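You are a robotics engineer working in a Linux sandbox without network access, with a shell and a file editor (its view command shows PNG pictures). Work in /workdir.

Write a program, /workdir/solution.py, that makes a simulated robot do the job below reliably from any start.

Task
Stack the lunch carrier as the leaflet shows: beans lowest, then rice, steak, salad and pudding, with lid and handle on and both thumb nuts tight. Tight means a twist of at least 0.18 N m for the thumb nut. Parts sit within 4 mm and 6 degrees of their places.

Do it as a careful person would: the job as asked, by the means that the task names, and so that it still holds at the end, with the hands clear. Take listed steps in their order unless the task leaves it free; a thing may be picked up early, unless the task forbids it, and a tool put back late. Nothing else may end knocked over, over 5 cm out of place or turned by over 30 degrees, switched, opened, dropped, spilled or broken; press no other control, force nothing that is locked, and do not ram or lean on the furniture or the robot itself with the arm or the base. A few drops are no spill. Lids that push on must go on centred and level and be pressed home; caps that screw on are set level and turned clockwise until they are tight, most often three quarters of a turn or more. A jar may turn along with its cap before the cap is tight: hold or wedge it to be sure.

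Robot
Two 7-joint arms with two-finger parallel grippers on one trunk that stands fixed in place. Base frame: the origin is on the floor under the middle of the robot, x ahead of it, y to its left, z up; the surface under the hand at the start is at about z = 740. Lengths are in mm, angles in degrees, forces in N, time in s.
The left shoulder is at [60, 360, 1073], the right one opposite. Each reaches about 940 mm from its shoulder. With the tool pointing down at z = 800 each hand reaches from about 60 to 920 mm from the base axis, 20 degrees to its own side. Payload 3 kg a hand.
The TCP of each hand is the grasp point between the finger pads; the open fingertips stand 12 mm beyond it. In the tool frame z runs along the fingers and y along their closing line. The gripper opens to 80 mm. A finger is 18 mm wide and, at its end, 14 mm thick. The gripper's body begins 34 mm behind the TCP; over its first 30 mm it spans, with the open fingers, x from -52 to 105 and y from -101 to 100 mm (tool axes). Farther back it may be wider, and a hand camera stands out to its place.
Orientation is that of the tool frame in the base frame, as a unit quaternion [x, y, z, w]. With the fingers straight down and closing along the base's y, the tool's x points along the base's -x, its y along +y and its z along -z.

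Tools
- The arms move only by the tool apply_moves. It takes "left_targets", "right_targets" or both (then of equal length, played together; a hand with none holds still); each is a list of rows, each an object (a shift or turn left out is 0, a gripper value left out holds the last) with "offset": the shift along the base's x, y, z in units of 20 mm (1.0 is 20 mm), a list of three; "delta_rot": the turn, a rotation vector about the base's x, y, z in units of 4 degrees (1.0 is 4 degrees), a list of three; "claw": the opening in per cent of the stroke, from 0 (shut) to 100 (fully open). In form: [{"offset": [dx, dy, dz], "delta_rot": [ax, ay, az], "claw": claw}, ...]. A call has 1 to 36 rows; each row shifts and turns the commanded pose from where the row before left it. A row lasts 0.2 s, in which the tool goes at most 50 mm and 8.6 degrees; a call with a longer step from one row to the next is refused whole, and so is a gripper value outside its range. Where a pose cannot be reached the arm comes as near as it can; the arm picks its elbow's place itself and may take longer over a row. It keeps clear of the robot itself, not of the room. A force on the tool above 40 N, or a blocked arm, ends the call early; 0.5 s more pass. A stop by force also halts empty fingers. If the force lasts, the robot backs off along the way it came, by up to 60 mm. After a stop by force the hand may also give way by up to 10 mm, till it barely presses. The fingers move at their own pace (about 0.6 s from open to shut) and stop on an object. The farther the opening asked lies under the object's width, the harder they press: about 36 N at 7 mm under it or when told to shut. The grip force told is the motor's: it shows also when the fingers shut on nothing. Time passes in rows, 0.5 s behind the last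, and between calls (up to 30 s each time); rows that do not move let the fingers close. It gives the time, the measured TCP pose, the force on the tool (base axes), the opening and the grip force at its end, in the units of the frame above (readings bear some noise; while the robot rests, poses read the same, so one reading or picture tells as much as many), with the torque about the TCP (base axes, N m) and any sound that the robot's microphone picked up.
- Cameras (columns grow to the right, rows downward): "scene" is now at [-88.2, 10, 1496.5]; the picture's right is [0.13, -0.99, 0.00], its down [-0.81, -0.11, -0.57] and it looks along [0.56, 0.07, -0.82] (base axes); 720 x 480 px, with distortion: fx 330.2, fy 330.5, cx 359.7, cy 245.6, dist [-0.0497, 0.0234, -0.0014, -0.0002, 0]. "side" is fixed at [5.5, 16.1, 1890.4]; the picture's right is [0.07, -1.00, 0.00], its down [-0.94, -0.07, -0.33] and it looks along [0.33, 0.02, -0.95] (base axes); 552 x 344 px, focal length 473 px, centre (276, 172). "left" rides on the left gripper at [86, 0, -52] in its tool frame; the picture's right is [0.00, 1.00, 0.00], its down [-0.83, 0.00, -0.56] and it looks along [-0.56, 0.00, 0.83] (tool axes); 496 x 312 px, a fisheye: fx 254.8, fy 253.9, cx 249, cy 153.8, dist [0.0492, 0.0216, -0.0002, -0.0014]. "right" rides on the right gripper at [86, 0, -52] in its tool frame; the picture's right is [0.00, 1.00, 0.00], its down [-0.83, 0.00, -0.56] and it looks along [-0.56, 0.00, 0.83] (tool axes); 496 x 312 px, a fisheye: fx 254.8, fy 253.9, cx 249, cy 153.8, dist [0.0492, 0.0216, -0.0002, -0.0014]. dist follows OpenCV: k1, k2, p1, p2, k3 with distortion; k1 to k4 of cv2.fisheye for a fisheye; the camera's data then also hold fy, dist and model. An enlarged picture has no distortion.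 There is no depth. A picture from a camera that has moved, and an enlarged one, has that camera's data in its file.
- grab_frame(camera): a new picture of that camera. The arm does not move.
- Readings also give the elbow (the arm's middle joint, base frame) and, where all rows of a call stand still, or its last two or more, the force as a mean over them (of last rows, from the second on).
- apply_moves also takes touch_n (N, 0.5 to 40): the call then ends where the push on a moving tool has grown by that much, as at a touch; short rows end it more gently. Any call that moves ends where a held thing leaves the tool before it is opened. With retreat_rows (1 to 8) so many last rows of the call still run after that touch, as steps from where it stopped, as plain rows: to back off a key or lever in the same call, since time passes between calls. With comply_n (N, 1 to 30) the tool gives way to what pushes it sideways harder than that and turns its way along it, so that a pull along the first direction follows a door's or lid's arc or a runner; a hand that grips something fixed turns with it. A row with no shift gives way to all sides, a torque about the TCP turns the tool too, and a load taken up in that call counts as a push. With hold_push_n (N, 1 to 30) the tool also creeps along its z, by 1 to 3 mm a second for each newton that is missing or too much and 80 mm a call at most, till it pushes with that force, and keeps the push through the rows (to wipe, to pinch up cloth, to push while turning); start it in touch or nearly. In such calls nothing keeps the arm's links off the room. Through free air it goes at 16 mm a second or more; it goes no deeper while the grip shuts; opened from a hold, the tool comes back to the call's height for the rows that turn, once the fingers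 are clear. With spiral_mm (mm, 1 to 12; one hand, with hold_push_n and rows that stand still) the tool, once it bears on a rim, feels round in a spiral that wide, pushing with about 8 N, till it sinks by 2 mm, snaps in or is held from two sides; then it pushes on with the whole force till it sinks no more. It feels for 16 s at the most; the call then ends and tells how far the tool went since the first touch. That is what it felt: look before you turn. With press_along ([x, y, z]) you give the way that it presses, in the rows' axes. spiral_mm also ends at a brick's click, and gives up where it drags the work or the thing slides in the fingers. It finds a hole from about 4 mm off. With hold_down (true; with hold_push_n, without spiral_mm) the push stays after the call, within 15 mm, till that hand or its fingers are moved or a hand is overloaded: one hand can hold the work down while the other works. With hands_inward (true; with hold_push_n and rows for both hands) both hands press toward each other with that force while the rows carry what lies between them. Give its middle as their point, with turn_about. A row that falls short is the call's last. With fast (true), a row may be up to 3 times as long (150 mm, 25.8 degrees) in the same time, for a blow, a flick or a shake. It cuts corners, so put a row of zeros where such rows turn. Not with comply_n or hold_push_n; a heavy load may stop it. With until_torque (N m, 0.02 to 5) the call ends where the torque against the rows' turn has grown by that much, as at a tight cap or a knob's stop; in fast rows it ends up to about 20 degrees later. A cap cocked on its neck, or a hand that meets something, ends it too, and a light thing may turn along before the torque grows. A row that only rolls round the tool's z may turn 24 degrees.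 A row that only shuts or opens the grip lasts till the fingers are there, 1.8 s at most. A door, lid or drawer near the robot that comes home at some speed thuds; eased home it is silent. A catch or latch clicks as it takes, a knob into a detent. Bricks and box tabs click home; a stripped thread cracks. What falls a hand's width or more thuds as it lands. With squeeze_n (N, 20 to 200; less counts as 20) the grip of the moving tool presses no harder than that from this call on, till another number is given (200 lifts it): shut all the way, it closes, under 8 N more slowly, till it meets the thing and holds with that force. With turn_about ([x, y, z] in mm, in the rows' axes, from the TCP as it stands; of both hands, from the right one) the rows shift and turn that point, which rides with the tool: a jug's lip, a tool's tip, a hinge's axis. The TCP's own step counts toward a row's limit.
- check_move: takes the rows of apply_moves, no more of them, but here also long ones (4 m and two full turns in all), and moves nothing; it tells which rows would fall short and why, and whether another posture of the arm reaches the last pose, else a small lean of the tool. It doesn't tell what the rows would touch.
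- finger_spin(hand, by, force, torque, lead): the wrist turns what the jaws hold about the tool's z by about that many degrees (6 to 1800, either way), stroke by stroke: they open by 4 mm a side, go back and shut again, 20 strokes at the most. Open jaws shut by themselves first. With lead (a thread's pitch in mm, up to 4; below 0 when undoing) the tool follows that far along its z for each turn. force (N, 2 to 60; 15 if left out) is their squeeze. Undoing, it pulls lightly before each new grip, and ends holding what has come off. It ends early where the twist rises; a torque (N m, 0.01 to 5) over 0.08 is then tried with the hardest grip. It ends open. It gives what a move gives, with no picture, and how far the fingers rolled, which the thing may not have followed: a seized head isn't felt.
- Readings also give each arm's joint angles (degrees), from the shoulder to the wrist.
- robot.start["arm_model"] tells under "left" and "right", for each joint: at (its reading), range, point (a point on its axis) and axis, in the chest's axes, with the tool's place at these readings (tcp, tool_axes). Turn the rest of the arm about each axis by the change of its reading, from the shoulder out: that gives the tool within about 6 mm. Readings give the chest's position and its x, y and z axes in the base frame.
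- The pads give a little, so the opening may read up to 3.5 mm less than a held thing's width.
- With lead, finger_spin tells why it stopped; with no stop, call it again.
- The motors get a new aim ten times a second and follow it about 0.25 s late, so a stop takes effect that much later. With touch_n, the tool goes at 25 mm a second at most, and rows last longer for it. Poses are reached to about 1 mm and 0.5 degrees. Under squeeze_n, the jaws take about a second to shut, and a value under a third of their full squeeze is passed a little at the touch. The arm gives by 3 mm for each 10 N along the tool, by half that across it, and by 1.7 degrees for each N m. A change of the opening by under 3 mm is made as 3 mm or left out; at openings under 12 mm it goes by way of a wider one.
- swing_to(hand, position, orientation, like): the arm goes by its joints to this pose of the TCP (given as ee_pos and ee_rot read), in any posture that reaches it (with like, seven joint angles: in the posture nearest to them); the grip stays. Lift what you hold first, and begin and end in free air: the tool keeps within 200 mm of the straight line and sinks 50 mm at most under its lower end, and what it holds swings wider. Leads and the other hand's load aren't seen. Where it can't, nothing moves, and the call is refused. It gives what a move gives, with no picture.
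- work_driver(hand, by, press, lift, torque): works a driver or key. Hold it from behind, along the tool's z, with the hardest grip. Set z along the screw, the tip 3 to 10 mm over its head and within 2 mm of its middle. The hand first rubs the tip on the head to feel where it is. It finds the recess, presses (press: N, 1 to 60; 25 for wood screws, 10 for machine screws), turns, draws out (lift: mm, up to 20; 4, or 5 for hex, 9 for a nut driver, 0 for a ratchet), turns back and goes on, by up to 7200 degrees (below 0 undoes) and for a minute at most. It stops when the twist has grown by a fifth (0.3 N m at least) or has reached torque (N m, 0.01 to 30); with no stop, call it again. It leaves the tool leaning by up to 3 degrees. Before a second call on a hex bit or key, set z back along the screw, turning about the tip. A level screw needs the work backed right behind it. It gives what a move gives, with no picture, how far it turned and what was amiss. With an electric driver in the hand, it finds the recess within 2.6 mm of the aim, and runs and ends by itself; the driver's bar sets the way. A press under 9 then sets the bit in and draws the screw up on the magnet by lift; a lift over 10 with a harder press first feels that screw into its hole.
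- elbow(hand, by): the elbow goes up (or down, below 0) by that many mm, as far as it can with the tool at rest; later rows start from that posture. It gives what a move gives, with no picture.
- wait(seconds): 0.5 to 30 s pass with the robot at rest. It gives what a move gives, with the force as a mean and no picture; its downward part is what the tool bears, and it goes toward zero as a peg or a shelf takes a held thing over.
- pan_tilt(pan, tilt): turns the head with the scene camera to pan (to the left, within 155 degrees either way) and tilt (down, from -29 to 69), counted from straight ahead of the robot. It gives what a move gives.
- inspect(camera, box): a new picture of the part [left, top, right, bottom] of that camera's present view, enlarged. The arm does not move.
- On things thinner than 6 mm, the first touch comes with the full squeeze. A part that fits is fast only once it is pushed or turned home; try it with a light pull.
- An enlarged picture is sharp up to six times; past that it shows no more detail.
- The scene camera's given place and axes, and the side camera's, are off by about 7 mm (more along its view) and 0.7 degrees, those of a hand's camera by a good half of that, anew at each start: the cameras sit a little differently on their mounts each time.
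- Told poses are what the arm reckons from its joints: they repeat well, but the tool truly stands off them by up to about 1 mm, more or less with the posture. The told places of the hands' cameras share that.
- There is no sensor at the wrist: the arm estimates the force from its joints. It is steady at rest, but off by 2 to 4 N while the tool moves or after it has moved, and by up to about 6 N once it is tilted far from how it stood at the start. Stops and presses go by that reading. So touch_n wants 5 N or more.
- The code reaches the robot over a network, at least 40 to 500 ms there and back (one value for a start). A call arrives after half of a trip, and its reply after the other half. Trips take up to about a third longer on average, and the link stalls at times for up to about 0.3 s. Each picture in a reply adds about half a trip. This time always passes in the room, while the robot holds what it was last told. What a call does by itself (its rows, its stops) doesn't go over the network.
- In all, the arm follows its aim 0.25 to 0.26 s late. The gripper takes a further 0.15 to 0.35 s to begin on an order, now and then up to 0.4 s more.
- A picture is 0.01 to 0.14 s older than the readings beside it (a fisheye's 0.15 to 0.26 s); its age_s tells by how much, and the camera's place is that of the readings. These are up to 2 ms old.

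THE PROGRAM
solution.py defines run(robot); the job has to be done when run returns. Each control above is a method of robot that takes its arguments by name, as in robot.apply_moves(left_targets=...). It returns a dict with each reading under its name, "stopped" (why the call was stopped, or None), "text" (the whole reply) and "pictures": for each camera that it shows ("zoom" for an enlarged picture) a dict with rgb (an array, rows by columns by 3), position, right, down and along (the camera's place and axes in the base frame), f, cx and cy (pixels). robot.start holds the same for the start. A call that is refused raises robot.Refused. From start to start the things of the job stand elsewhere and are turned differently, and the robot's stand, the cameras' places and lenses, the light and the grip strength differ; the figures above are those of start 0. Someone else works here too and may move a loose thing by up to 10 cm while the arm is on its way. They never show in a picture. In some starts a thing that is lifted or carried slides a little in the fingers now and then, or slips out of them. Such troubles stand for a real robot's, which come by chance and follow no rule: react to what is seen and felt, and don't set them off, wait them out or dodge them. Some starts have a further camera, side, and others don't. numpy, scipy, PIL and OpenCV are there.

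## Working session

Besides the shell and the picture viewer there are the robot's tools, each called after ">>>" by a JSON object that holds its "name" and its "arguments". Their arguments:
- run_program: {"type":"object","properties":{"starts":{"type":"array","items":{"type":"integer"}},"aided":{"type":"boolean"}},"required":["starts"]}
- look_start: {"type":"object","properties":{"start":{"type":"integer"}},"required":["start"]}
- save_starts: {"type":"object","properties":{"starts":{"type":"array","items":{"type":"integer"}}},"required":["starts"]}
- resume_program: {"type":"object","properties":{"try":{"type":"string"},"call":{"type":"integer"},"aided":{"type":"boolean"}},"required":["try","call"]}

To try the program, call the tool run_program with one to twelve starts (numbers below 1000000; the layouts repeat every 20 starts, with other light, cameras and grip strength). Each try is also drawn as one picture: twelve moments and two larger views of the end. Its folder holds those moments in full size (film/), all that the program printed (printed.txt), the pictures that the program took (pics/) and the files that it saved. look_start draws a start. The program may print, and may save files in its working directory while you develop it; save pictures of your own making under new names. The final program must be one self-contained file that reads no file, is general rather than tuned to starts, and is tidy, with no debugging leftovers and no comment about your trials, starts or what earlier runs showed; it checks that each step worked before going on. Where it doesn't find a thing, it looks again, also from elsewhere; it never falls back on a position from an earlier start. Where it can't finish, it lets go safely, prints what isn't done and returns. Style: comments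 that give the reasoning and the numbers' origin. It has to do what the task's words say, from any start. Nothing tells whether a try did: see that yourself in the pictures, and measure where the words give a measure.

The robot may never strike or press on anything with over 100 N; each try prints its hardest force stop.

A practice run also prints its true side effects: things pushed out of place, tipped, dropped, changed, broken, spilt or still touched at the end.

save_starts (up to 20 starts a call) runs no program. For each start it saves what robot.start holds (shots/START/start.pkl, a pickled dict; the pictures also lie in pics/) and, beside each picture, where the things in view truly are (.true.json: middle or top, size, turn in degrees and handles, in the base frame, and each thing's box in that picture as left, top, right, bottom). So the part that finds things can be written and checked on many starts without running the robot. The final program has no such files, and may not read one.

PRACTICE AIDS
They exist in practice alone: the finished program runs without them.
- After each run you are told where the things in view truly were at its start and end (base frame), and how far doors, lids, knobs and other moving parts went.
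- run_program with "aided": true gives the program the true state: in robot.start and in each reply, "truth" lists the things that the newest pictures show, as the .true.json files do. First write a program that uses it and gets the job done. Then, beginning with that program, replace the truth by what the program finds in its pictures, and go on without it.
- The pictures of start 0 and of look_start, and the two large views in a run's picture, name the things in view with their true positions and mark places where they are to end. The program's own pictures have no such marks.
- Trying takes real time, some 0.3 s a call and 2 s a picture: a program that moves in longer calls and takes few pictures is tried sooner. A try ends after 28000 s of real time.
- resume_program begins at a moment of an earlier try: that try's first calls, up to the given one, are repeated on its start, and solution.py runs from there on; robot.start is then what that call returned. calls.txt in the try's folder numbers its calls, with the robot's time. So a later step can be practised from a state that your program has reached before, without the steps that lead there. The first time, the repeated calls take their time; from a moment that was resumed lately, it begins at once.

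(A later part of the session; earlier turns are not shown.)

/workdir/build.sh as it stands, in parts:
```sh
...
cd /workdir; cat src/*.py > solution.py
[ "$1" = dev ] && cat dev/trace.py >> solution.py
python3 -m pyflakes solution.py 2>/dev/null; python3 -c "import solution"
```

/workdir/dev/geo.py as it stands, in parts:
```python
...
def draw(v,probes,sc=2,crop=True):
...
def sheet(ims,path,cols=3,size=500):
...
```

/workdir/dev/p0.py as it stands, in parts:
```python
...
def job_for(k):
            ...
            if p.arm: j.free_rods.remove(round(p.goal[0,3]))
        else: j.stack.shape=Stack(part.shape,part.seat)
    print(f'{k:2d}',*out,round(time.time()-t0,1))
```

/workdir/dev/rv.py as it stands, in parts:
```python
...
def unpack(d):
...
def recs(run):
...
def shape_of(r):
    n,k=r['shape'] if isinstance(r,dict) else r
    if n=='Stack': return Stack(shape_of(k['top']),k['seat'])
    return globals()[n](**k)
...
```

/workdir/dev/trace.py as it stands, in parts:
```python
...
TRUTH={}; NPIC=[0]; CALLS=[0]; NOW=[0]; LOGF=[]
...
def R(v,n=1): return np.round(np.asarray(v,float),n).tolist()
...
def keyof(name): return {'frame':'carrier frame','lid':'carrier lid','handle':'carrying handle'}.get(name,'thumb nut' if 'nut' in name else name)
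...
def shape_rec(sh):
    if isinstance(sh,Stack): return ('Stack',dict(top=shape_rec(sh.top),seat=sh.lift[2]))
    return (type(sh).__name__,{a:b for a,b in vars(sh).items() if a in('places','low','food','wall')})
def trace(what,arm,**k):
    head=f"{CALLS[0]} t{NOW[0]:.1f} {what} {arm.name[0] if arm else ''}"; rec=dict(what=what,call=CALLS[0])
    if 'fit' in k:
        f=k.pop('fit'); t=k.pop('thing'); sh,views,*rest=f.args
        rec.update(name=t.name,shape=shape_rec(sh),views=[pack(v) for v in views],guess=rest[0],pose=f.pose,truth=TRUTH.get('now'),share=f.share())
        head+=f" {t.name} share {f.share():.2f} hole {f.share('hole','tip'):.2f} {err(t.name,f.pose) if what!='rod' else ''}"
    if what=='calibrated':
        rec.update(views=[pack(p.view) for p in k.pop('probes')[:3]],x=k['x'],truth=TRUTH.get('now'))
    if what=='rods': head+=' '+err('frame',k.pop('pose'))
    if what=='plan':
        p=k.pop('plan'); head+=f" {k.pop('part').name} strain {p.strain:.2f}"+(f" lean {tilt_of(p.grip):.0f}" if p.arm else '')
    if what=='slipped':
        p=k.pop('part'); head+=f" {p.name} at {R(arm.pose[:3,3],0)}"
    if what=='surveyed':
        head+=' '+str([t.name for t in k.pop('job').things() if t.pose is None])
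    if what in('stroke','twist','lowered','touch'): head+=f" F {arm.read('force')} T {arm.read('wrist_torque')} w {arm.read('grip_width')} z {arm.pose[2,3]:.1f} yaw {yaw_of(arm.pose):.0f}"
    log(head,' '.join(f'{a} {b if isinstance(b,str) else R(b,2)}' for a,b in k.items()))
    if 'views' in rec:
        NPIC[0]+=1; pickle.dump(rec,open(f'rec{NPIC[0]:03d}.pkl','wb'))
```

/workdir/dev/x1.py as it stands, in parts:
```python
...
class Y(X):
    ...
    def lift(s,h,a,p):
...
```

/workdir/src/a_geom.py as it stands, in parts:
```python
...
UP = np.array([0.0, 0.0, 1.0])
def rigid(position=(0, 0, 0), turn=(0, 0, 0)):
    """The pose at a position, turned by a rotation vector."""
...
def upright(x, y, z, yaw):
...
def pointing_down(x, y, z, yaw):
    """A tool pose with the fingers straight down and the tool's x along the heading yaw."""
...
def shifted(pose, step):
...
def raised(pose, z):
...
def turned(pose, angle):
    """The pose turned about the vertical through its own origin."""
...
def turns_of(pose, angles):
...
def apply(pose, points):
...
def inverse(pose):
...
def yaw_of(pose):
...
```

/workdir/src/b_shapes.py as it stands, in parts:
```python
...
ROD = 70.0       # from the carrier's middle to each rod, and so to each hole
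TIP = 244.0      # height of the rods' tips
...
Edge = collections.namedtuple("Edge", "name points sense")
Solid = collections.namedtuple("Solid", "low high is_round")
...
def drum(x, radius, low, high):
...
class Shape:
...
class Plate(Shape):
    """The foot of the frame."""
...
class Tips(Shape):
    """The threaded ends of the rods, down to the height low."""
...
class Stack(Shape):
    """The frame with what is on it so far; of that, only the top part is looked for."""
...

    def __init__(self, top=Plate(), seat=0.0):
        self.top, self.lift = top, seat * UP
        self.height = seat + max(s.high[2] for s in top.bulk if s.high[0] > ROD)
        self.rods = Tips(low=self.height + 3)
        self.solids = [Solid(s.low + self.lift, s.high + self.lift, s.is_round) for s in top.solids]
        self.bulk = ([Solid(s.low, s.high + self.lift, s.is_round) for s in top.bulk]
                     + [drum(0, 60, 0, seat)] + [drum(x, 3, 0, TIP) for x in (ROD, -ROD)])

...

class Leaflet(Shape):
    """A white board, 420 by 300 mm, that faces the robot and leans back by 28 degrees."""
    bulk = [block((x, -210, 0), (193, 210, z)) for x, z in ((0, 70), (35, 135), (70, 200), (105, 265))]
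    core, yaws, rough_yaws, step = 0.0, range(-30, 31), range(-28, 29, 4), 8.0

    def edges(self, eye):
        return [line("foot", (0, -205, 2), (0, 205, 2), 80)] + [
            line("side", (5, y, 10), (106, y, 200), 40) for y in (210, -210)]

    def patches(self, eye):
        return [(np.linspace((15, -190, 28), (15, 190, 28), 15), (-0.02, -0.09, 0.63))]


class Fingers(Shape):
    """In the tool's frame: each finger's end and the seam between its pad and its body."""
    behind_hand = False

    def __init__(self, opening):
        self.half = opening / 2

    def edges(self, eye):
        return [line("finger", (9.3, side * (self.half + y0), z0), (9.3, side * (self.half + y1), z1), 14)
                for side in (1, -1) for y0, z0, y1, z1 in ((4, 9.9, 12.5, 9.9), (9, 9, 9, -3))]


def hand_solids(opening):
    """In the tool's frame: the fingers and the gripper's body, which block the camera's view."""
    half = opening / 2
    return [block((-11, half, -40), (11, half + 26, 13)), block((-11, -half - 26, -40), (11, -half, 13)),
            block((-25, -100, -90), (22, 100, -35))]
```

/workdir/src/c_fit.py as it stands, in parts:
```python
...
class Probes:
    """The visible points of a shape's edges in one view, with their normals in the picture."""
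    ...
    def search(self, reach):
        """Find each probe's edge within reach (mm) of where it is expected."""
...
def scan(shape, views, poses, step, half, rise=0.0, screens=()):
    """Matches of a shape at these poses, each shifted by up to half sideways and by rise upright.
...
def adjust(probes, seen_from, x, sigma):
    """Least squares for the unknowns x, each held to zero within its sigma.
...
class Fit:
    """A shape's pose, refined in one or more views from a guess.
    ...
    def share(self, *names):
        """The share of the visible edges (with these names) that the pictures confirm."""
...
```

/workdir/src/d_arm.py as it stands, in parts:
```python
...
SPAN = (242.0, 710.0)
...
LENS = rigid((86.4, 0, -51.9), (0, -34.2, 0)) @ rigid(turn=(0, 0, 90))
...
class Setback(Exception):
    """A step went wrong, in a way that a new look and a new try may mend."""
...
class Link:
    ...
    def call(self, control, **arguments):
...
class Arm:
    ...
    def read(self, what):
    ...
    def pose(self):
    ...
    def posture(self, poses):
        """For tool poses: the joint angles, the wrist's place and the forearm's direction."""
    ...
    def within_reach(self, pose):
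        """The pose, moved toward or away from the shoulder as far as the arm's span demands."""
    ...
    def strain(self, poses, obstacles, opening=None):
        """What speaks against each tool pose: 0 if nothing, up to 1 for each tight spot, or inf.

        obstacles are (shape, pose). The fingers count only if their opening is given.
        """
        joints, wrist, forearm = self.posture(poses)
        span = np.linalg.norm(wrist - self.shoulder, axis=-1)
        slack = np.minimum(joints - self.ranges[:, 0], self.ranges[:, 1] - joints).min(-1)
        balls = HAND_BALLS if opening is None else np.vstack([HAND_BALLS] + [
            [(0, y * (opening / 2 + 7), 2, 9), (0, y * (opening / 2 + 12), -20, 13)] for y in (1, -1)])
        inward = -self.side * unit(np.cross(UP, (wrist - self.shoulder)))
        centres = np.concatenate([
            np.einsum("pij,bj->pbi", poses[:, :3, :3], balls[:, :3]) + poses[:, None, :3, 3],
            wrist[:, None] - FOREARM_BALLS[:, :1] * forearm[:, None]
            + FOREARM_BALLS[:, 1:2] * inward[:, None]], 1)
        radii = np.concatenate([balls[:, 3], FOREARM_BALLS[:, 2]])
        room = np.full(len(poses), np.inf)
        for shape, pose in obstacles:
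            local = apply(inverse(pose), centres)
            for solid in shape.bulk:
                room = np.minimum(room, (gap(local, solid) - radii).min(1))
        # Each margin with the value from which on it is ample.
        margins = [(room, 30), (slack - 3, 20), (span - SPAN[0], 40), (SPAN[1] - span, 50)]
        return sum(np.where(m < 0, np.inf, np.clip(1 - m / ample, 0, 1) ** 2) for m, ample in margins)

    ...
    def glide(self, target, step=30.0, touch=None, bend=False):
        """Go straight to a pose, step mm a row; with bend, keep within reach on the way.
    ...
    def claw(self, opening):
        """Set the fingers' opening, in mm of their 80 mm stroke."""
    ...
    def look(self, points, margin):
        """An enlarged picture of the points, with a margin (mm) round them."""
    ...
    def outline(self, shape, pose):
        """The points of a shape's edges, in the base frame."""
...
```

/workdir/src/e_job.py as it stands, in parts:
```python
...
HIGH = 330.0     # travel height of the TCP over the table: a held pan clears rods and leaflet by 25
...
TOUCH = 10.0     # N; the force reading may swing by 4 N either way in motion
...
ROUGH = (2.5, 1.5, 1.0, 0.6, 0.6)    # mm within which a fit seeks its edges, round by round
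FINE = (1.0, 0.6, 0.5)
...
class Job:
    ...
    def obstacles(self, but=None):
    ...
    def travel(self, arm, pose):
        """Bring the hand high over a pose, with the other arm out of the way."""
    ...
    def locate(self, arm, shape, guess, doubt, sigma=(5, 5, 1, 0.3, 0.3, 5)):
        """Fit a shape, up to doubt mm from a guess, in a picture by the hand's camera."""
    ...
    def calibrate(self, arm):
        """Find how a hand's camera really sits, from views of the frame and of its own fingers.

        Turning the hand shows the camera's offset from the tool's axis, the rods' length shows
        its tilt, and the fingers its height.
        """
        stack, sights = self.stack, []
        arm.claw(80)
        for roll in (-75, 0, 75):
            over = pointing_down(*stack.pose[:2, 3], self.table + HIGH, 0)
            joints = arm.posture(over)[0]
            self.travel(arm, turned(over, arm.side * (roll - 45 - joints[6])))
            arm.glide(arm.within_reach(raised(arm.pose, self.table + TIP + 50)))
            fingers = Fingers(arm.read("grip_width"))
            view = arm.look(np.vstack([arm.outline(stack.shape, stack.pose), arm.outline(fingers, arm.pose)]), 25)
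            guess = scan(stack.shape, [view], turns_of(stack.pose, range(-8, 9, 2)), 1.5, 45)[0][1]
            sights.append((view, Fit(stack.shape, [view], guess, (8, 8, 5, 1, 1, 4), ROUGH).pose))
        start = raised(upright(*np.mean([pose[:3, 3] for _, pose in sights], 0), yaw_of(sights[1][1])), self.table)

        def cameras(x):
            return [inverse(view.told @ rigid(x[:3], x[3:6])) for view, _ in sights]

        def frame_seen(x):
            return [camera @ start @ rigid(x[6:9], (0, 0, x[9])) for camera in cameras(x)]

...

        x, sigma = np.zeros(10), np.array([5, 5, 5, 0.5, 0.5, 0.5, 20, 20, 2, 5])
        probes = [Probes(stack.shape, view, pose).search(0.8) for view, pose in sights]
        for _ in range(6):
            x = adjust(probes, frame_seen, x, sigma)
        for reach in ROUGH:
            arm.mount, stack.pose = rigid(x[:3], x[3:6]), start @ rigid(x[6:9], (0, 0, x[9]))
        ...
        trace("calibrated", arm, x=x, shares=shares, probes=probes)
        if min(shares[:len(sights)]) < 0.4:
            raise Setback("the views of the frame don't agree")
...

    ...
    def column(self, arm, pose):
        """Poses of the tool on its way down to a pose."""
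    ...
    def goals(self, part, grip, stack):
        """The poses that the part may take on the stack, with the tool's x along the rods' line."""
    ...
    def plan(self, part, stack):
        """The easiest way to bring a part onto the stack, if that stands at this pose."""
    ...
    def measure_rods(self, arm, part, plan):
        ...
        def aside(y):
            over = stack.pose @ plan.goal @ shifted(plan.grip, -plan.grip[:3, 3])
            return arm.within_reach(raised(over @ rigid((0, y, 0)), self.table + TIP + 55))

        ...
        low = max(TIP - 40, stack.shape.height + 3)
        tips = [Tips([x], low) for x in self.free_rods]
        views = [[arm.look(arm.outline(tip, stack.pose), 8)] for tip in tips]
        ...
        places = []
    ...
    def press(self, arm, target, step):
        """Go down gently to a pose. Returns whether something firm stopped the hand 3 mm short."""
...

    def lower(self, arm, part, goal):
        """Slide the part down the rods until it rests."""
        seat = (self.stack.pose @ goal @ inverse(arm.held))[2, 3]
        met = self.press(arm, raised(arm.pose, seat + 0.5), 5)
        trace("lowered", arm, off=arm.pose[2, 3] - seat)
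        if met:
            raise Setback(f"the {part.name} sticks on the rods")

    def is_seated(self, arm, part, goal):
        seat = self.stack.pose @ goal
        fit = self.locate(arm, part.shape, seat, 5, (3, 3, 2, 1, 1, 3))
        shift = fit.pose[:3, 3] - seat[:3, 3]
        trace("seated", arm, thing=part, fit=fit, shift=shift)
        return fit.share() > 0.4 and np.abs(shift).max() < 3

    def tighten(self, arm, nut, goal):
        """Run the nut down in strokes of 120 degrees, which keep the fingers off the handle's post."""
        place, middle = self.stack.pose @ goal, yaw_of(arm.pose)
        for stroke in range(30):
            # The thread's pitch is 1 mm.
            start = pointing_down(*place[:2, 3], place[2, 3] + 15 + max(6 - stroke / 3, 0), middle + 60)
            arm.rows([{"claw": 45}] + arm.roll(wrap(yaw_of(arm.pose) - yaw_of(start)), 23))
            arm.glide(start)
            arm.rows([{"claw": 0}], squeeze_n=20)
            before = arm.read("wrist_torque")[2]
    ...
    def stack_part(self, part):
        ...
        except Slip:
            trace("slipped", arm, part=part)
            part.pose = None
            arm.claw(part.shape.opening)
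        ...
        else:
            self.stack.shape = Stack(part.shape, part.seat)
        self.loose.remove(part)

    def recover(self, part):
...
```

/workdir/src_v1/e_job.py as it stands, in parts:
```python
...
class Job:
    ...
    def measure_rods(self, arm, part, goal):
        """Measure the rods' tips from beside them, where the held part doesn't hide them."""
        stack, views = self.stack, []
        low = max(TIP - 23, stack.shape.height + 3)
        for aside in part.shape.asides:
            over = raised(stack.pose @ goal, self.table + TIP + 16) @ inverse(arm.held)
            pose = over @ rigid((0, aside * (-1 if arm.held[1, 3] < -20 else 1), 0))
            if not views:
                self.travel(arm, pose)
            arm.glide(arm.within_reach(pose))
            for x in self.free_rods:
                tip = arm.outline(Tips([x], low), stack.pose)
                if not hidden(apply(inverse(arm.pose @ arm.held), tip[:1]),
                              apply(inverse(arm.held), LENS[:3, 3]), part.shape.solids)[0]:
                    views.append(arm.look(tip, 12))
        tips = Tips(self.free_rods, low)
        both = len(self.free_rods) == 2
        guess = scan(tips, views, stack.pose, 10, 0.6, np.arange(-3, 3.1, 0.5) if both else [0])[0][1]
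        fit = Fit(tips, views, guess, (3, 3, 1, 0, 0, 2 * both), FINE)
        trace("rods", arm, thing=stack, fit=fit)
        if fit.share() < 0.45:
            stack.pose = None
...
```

View /workdir/pics/m.png

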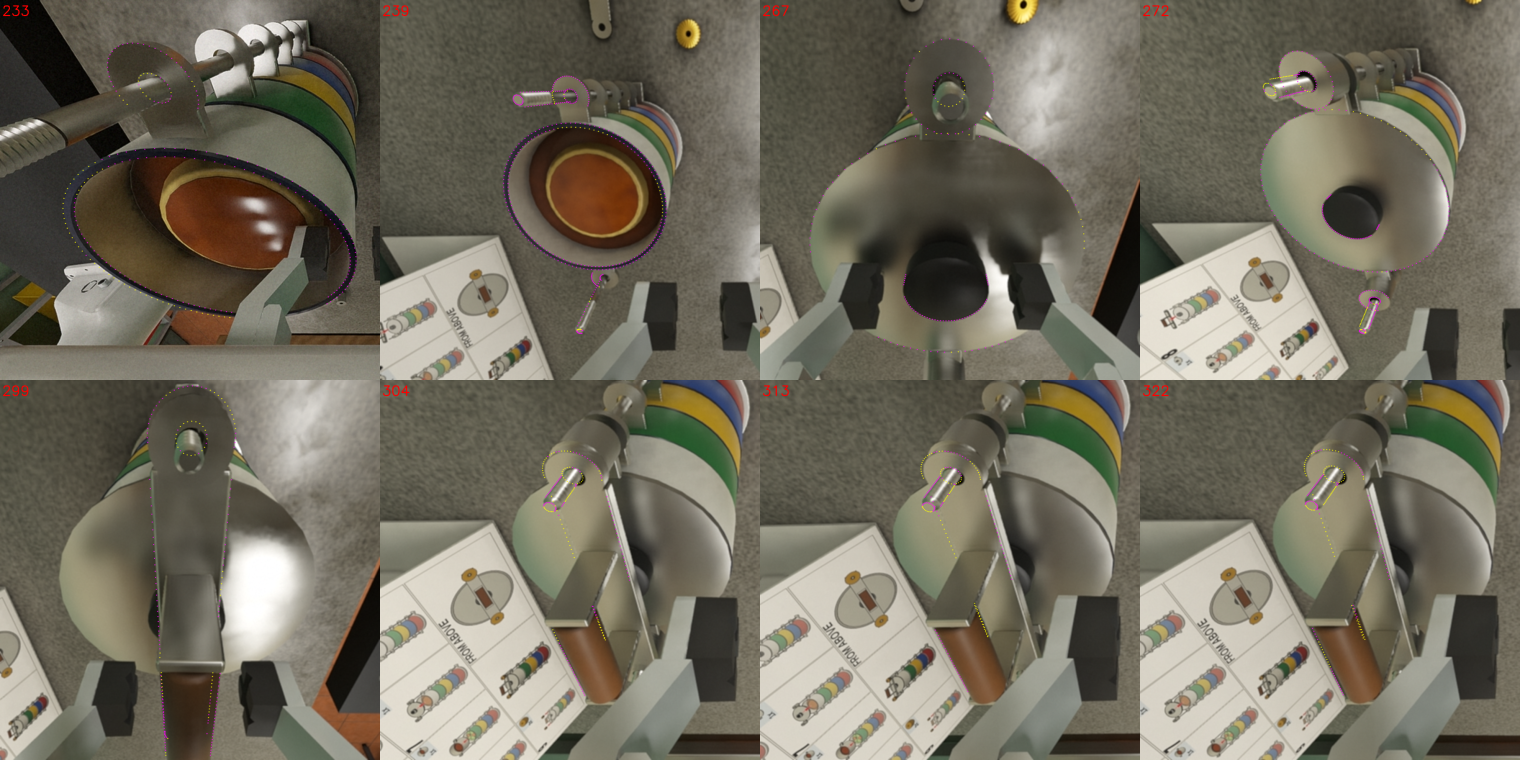

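```bash
cd /workdir && python3 - <<'EOF'
p='src/b_shapes.py'; s=open(p).read()
old=s[s.index('class Fingers'):s.index('def hand_solids')]
new='''class Fingers(Shape):
    """In the tool's frame: each finger's end, and the seams between its dark pad and its body."""
    behind_hand = False

    def __init__(self, opening):
        self.half = opening / 2

    def edges(self, eye):
        lines = [((9.3, 4, 9.9), (9.3, 12.5, 9.9), 0), ((9.3, 9, 9), (9.3, 9, -4), -1),
                 ((8, 7.2, -5.9), (-8, 7.2, -5.9), -1)]
        return [Edge("finger", (np.linspace(start, end, 14) + (0, self.half, 0)) * (1, side, 1), side * sense)
                for side in (1, -1) for start, end, sense in lines]


'''
s=s.replace(old,new)
open(p,'w').write(s)
EOF
cat > dev/c2.py <<'EOF'
import sys,copy; sys.path.insert(0,'/workdir/dev')
from rv import *
ims=[]
for run in sys.argv[1:]:
  for r in recs(run):
    if r['what']!='calibrated': continue
    vs=[unpack(d) for d in r['views']]; F=Fingers(vs[0].opening)
    for v in vs: v.pose=LENS
    t0=__import__('time').time()
    pk=scan(F,vs,[np.eye(4)],0.8,10,10)
    f=Fit(F,vs,pk[0][1],(3,3,3,0,0,0),ROUGH[1:])
    m=inverse(LENS)@inverse(f.pose)@LENS
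    print(run,[round(p[0],2) for p in pk[:3]],m[:3,3].round(1),np.round(r['x'][:3],1),round(f.share(),2),round(__import__('time').time()-t0,1), [np.round([p.shift[p.edge==e].mean() for e in range(6)],1) for p in [Probes(F,vs[0],f.pose).search(1)]][0])
    ims.append(draw(vs[0],[Probes(F,vs[0],f.pose).search(.6)],crop=True))
sheet(ims[:6],'/workdir/pics/m.png',2,700)
EOF
python3 dev/c2.py 012_start1 012_start0 012_start3 012_start8 011_start6
```

```text
012_start1 [0.81, 0.6, 0.57] [-4.4  3.3  7.4] [-4.   6.4  2.7] 0.96 0.7 [ 0.3 -0.1  0.1 -0.3  0.   0.2]
012_start1 [0.84, 0.6, 0.6] [-1.1  1.5  3.1] [-0.7  1.7  3. ] 0.96 0.4 [ 0.4  0.1 -0.2 -0.1  0.3 -0. ]
012_start0 [0.83, 0.59, 0.56] [-2.  -4.4  3. ] [-2.3 -3.2  0.3] 0.99 0.4 [ 0.5 -0.  -0.1  0.2 -0.   0.1]
012_start0 [0.85, 0.59, 0.25] [ 2.9 -0.9  1.2] [ 2.5 -0.3  1.1] 0.97 0.5 [-0.2 -0.1  0.  -0.2 -0.1  0.1]
012_start3 [0.82, 0.16, 0.11] [ 0.6 -5.4 -1.9] [ 1.  -5.4 -2. ] 0.97 0.5 [ 0.1 -0.1 -0.1 -0.2 -0.1  0.2]
012_start3 [0.86, 0.6, 0.6] [ 4.9 -0.6 -3.7] [ 4.7 -0.5 -3.7] 0.99 0.4 [-0.1  0.1 -0.3  0.5 -0.  -0. ]
012_start8 [0.83, 0.57, 0.56] [-2.3  1.   3.4] [-1.6  0.8  3.5] 0.94 0.5 [ 0.1  0.  -0.   1.1  0.1  0.1]
012_start8 [0.84, 0.61, 0.58] [ 0.3  0.7 -3.2] [ 0.2  0.4 -3.1] 0.97 0.3 [ 0.4  0.  -0.1 -0.2  0.1 -0. ]
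011_start6 [0.84, 0.59, 0.55] [ 1.3  3.5 -0.4] [ 0.9  3.4 -0.3] 0.88 0.3 [-0.9 -0.9  0.8 -1.1 -0.2  0.5]
011_start6 [0.83, 0.6, 0.56] [ 0.2 -2.8 -3.8] [ 0.2 -2.6 -4. ] 0.94 0.4 [ 0.4  0.2 -0.3  0.2  0.3 -0.3]
```

```bash
cd /workdir && python3 - <<'EOF'
p='src/e_job.py'; s=open(p).read()
old=s[s.index('        stack, sights = self.stack, []'):s.index('        start = raised(upright(*np.mean')]
new='''        stack, views = self.stack, []
        arm.claw(80)
        fingers = Fingers(arm.read("grip_width"))
        for roll in (-75, 0, 75):
            over = pointing_down(*stack.pose[:2, 3], self.table + HIGH, 0)
            joints = arm.posture(over)[0]
            self.travel(arm, turned(over, arm.side * (roll - 45 - joints[6])))
            arm.glide(arm.within_reach(raised(arm.pose, self.table + TIP + 50)))
            views.append(arm.look(np.vstack([arm.outline(stack.shape, stack.pose), arm.outline(fingers, arm.pose)]), 25))
        # First the fingers alone, in the tool's frame: they give the camera's place to a millimetre.
        for view in views:
            view.pose = LENS
        seen = Fit(fingers, views, scan(fingers, views, [np.eye(4)], 0.8, 13, 13)[0][1], (3, 3, 3, 0, 0, 0), FINE)
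        mount, sights = inverse(seen.pose @ LENS) @ LENS, []
        for view in views:
            view.pose = view.told @ mount
            guess = scan(stack.shape, [view], turns_of(stack.pose, range(-8, 9, 2)), 1.5, 45)[0][1]
            sights.append((view, Fit(stack.shape, [view], guess, (8, 8, 5, 1, 1, 4), ROUGH).pose))
'''
s=s.replace(old,new)
s=s.replace('''        probes = [Probes(stack.shape, view, pose).search(0.8) for view, pose in sights]
        for _ in range(6):
            x = adjust(probes, frame_seen, x, sigma)
        for reach in ROUGH:''','''        x[:3] = mount[:3, 3]
        probes = ([Probes(stack.shape, view, pose).search(0.8) for view, pose in sights]
                  + [Probes(fingers, view, view.tool).search(0.8) for view in views])
        for _ in range(6):
            x = adjust(probes, all_seen, x, sigma)
        for reach in ROUGH[1:]:''')
s=s.replace('if min(shares[:len(sights)]) < 0.4:','if min(shares) < 0.6:')
s=s.replace('''            over = stack.pose @ plan.goal @ shifted(plan.grip, -plan.grip[:3, 3])
''','''            over = stack.pose @ shifted(plan.goal @ plan.grip, -(plan.goal @ plan.grip)[:3, 3])
''')
s=s.replace("tips = [Tips([x], low) for x in self.free_rods]","tips = [Tips([x], low) for x in sorted(apply(plan.goal, part.shape.holes)[:, 0], reverse=True)]")
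old=s[s.index('    def lower(self'):s.index('    def tighten')]
new='''    def lower(self, arm, part, goal):
        """Slide the part down the rods until it rests."""
        seat = raised(arm.pose, (self.stack.pose @ goal @ inverse(arm.held))[2, 3] + 0.5)
        self.press(arm, seat, 5)
        # A pan's foot nests only if it is centred more closely than the rods hold it.
        for heading in (0, 180, 90, 270, 45, 225):
            trace("lowered", arm, off=arm.pose[2, 3] - seat[2, 3])
            if not 2 < arm.pose[2, 3] - seat[2, 3] < 8:
                break
            aim = seat @ upright(0, 0, 0, heading) @ rigid((1.2, 0, 0)) @ upright(0, 0, 0, -heading)
            arm.glide(shifted(aim, 6 * UP))
            arm.glide(aim, 1.5, TOUCH)
        if arm.pose[2, 3] > seat[2, 3] + 4:
            raise Setback(f"the {part.name} sticks on the rods")

    def is_seated(self, arm, part, goal):
        seat = self.stack.pose @ goal
        arm.glide(shifted(arm.pose, 40 * UP), bend=True)
        fit = self.locate(arm, part.shape, seat, 5, (3, 3, 2, 1, 1, 3))
        shift = fit.pose[:3, 3] - seat[:3, 3]
        trace("seated", arm, thing=part, fit=fit, shift=shift)
        return fit.share() > 0.4 and np.abs(shift).max() < 3

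'''
s=s.replace(old,new)
s=s.replace('''        else:
            self.stack.shape = Stack(part.shape, part.seat)
''','''        self.stack.shape = Stack(self.stack.shape.layers + [(part.shape, goal[:3, 3])])
''')
s=s.replace('''            trace("slipped", arm, part=part)
''','''            trace("slipped", arm, part=part, job=self)
''')
open(p,'w').write(s)

p='src/b_shapes.py'; s=open(p).read()
old=s[s.index('    def __init__(self, top=Plate()'):s.index('class Leaflet')]
new='''    def __init__(self, layers=((Plate(), np.zeros(3)),)):
        """layers: (shape, place) of the foot and of each part on it."""
        self.layers = list(layers)
        # The lid hides the pans, as each pan hides those under it; handle and nuts hide little.
        cover = max(k for k, (shape, _) in enumerate(layers) if shape.core == Shape.core)
        self.shown = self.layers[cover:]
        self.solids = [Solid(s.low + place, s.high + place, s.is_round)
                       for shape, place in self.shown for s in shape.solids]
        self.bulk = [Solid(s.low + place * (1, 1, 0), s.high + place, s.is_round)
                     for shape, place in self.layers[:1] + self.shown for s in shape.bulk]
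        self.height = max(s.high[2] for s in self.bulk if s.high[0] > ROD > s.low[0] + ROD)
        self.bulk += [drum(x, 3, 0, TIP) for x in (ROD, -ROD)]
        self.rods = Tips(low=self.height + 3)

    def edges(self, eye):
        return self.rods.edges(eye) + [e._replace(points=e.points + place)
                                       for shape, place in self.shown for e in shape.edges(eye - place)]

    def patches(self, eye):
        shape, place = self.shown[0]
        return [(points + place, tint) for points, tint in shape.patches(eye - place)]


'''
s=s.replace(old,new)
open(p,'w').write(s)

p='src/d_arm.py'; s=open(p).read()
s=s.replace('''        margins = [(room, 30), (slack - 3, 20), (span - SPAN[0], 40), (SPAN[1] - span, 50)]''','''        # The robot itself keeps a hand about 250 mm from the other arm's shoulder.
        across = np.linalg.norm(poses[:, :2, 3] - self.shoulder[:2] * (1, -1), axis=-1)
        margins = [(room, 30), (slack - 3, 20), (span - SPAN[0], 40), (SPAN[1] - span, 50), (across - 250, 120)]''')
open(p,'w').write(s)

p='dev/trace.py'; s=open(p).read()
s=s.replace("return ('Stack',dict(top=shape_rec(sh.top),seat=sh.lift[2]))","return ('Stack',[(shape_rec(a),b) for a,b in sh.layers])")
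s=s.replace('''at {R(arm.pose[:3,3],0)}"
''','''at {R(arm.pose[:3,3],0)}"
        j=k.pop('job')
        if TRUTH:
            j.link.call('wait',seconds=2); j.link.call('grab_frame',camera='scene')
            head+=' landed '+str([(t['centre'],t['tilt'],t['yaw']) for t in TRUTH['now'] if t['name']==keyof(p.name)])
''')
open(p,'w').write(s)
p='dev/rv.py'; s=open(p).read()
s=s.replace("Stack(shape_of(k['top']),k['seat'])","Stack([(shape_of(a),b) for a,b in k])")
open(p,'w').write(s)
p='dev/p0.py'; s=open(p).read()
s=s.replace("        else: j.stack.shape=Stack(part.shape,part.seat)","        j.stack.shape=Stack(j.stack.shape.layers+[(part.shape,p.goal[:3,3] if p.arm else part.seat*UP)])")
open(p,'w').write(s)
EOF
./build.sh dev; python3 dev/p0.py
```

```text
[ 22.5   3.8   0.  118.2   0.   57.8  22.2] [18.0, 3.9, 4.6, 118.1, -0.2, 57.8, 22.6]
[  1.8  -7.1   0.  134.    0.   53.1   1.9] [1.2, -7.1, 0.5, 133.9, 0.1, 53.1, 1.8] [[  0.    -0.83  -0.56  86.4 ]
 [  1.     0.     0.     0.  ]
 [  0.    -0.56   0.83 -51.9 ]
 [  0.     0.     0.     1.  ]]
 0 bean l0.68  rice l0.06  stea r0.12  sala l0.30  pudd l0.04  lid r0.37  hand r0.95L firs r0.36  seco l0.74  0.7
 1 bean l0.07  rice r0.12  stea r0.11  sala l0.21  pudd r0.08  lid l0.66  hand r0.07  firs r0.68  seco r0.92  0.6
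 2 bean l0.06  rice r0.06  stea r0.26  sala l0.76  pudd l0.13  lid r0.38  hand l0.08  firs l0.66  seco l1.80L 0.6
 3 bean l0.11  rice l0.07  stea l0.01  sala r0.77  pudd r0.00  lid r0.33  hand r0.00  firs l0.36  seco l1.01  0.6
 4 bean l0.11  rice r0.08  stea r0.19  sala l0.42  pudd l0.03  lid r0.57  hand r0.05  firs r0.31  seco l0.36  0.7
 5 bean -inf  rice r0.89L stea r0.38  sala l0.07  pudd l0.15  lid r0.46  hand l0.20  firs l1.39  seco r0.55  0.6
 6 bean l0.08  rice l0.08  stea r0.14  sala l0.08  pudd l0.01  lid r0.37  hand r0.07  firs r0.32  seco l0.45  0.7
 7 bean l0.67  rice l0.10  stea l0.04  sala l0.15  pudd l0.04  lid r0.38  hand r0.04  firs l1.69L seco r0.35  0.6
 8 bean l0.08  rice l0.07  stea r0.65  sala l0.12  pudd l0.00  lid r0.81L hand r0.01  firs r0.81  seco -inf  0.7
 9 bean l0.86L rice r0.20  stea l0.09  sala l0.02  pudd l0.05  lid r0.41  hand l0.06  firs l0.30  seco l0.99  0.8
10 bean l0.65  rice r0.17  stea r0.04  sala l0.07  pudd l0.01  lid r0.40  hand r0.01  firs r0.41  seco r0.92  0.7
11 bean l0.10  rice r0.85L stea r0.04  sala l0.08  pudd l0.02  lid r0.38  hand -inf  firs r0.37  seco r0.40  0.5
12 bean l1.49L rice r0.09  stea r0.04  sala l2.31L pudd l0.03  lid r0.41  hand l0.07  firs l1.20  seco -inf  0.7
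13 bean l0.10  rice l0.60  stea r0.09  sala l0.67  pudd l0.03  lid r0.37  hand l1.58L firs l0.31  seco r0.35  0.7
14 bean l0.83L rice l0.32  stea l0.06  sala l0.09  pudd l0.01  lid r0.81L hand l0.34  firs l0.32  seco -inf  0.9
15 bean l1.01  rice r0.91  stea l0.06  sala l0.25  pudd l0.10  lid r1.18  hand l0.18  firs -inf  seco r0.68  1.1
16 bean l0.86L rice r0.10  stea l0.52  sala l0.05  pudd l0.19  lid r0.39  hand r0.01  firs l0.59  seco l0.86  0.8
17 bean l0.07  rice l0.68L stea r0.48  sala l0.36  pudd l0.03  lid r0.39  hand r0.07  firs r0.32  seco l0.36  0.8
18 bean l0.09  rice l0.05  stea l0.05  sala l0.08  pudd l0.02  lid r0.39  hand r0.01  firs r0.31  seco l0.56  0.8
19 bean l0.09  rice l0.03  stea l0.27  sala l0.03  pudd l0.04  lid l0.33  hand l0.20  firs r1.14  seco l0.55  0.6
```

```bash
cd /workdir && cat > dev/p1.py <<'EOF'
from p0 import *
for k in range(20):
    j=job_for(k)
    for part in list(j.loose):
        p=j.plan(part,j.stack.pose)
        if p.strain>1.1:
            stack=j.stack.pose
            others = j.obstacles(but=part); tall=[others[0],others[-1]]
            o=f"{k} {part.name} {p.strain:.2f} at {part.pose[:2,3].round()} yaw {yaw_of(part.pose):.0f} frame {stack[:2,3].round()} {yaw_of(stack):.0f}"
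            for arm in j.arms:
                pk=[arm.strain(np.array(j.column(arm, part.pose @ g)), others, part.shape.opening).max() for g in part.shape.grips]
                pk0=[arm.strain(np.array(j.column(arm, part.pose @ g)), [], part.shape.opening).max() for g in part.shape.grips]
                th=[]
                for g in part.shape.grips:
                  for goal in j.goals(part,g,stack):
                    way = [raised(goal, z) @ g for z in np.linspace(goal[2, 3], j.table + TIP + 20, 4)]
                    if isinstance(part.shape, Nut): way += [pointing_down(*goal[:2, 3], way[0][2, 3], yaw_of(way[0]) + a) for a in (-60, 60)]
                    th.append(arm.strain(np.array(way), tall).max())
                o+=f" | {arm.name[0]} d{np.linalg.norm(part.pose[:2,3]-arm.shoulder[:2]):.0f} pick {min(pk):.2f}({min(pk0):.2f}) thread {min(th):.2f}"
            print(o)
        j.loose.remove(part); j.working=p.arm
        if 'nut' in part.name and p.arm: j.free_rods.remove(round(p.goal[0,3]))
        j.stack.shape=Stack(j.stack.shape.layers+[(part.shape,p.goal[:3,3] if p.arm else part.seat*UP)])
EOF
python3 dev/p1.py
```

```text
2 second thumb nut 1.80 at [ 316. -377.] yaw 79 frame [455. 100.] -90 | l d780 pick 0.94(0.94) thread 0.30 | r d256 pick inf(inf) thread 0.30
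5 bean pan inf at [571. 481.] yaw -6 frame [323. 114.] -135 | l d525 pick 0.00(0.00) thread inf | r d984 pick inf(inf) thread 0.61
5 first thumb nut 1.39 at [ 271. -222.] yaw -120 frame [323. 114.] -135 | l d619 pick 0.96(0.96) thread 0.42 | r d252 pick inf(inf) thread 0.30
7 first thumb nut 1.69 at [ 343. -381.] yaw -131 frame [592.  45.] -171 | l d793 pick 0.73(0.73) thread 0.30 | r d284 pick 1.60(1.60) thread 0.30
8 second thumb nut inf at [ 278. -272.] yaw 53 frame [455.  50.] -90 | l d668 pick inf(inf) thread 0.30 | r d235 pick inf(inf) thread 0.30
11 handle inf at [ 491. -247.] yaw 174 frame [ 457. -119.] -158 | l d744 pick inf(0.00) thread 0.00 | r d446 pick inf(0.00) thread 0.00
12 bean pan 1.49 at [549. 416.] yaw -35 frame [593. -62.] 151 | l d492 pick 0.00(0.00) thread 0.91 | r d917 pick inf(inf) thread 0.01
12 salad pan 2.31 at [322. 342.] yaw 154 frame [593. -62.] 151 | l d263 pick 1.70(1.70) thread 0.00 | r d749 pick inf(inf) thread 0.00
12 first thumb nut 1.20 at [ 265. -206.] yaw 137 frame [593. -62.] 151 | l d602 pick 0.90(0.90) thread 0.30 | r d256 pick inf(inf) thread 0.30
12 second thumb nut inf at [ 268. -347.] yaw 136 frame [593. -62.] 151 | l d737 pick inf(inf) thread 0.45 | r d208 pick inf(inf) thread 0.30
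13 handle 1.58 at [ 365. -396.] yaw -80 frame [471. -25.] 36 | l d815 pick 0.98(0.98) thread 0.00 | r d307 pick 1.60(1.60) thread 0.00
14 second thumb nut inf at [ 394. -169.] yaw -151 frame [740.  39.] -170 | l d625 pick 0.00(0.00) thread inf | r d385 pick 0.00(0.00) thread inf
15 lid 1.18 at [ 578. -401.] yaw -2 frame [ 376. -258.] 104 | l d921 pick inf(inf) thread 0.23 | r d520 pick 0.00(0.00) thread 0.76
15 first thumb nut inf at [ 327. -396.] yaw 170 frame [ 376. -258.] 104 | l d802 pick inf(1.10) thread 0.35 | r d269 pick inf(inf) thread 0.61
19 first thumb nut 1.14 at [468. -11.] yaw -6 frame [487. 124.] -90 | l d551 pick 0.74(0.00) thread 0.30 | r d537 pick 0.74(0.00) thread 0.30
```

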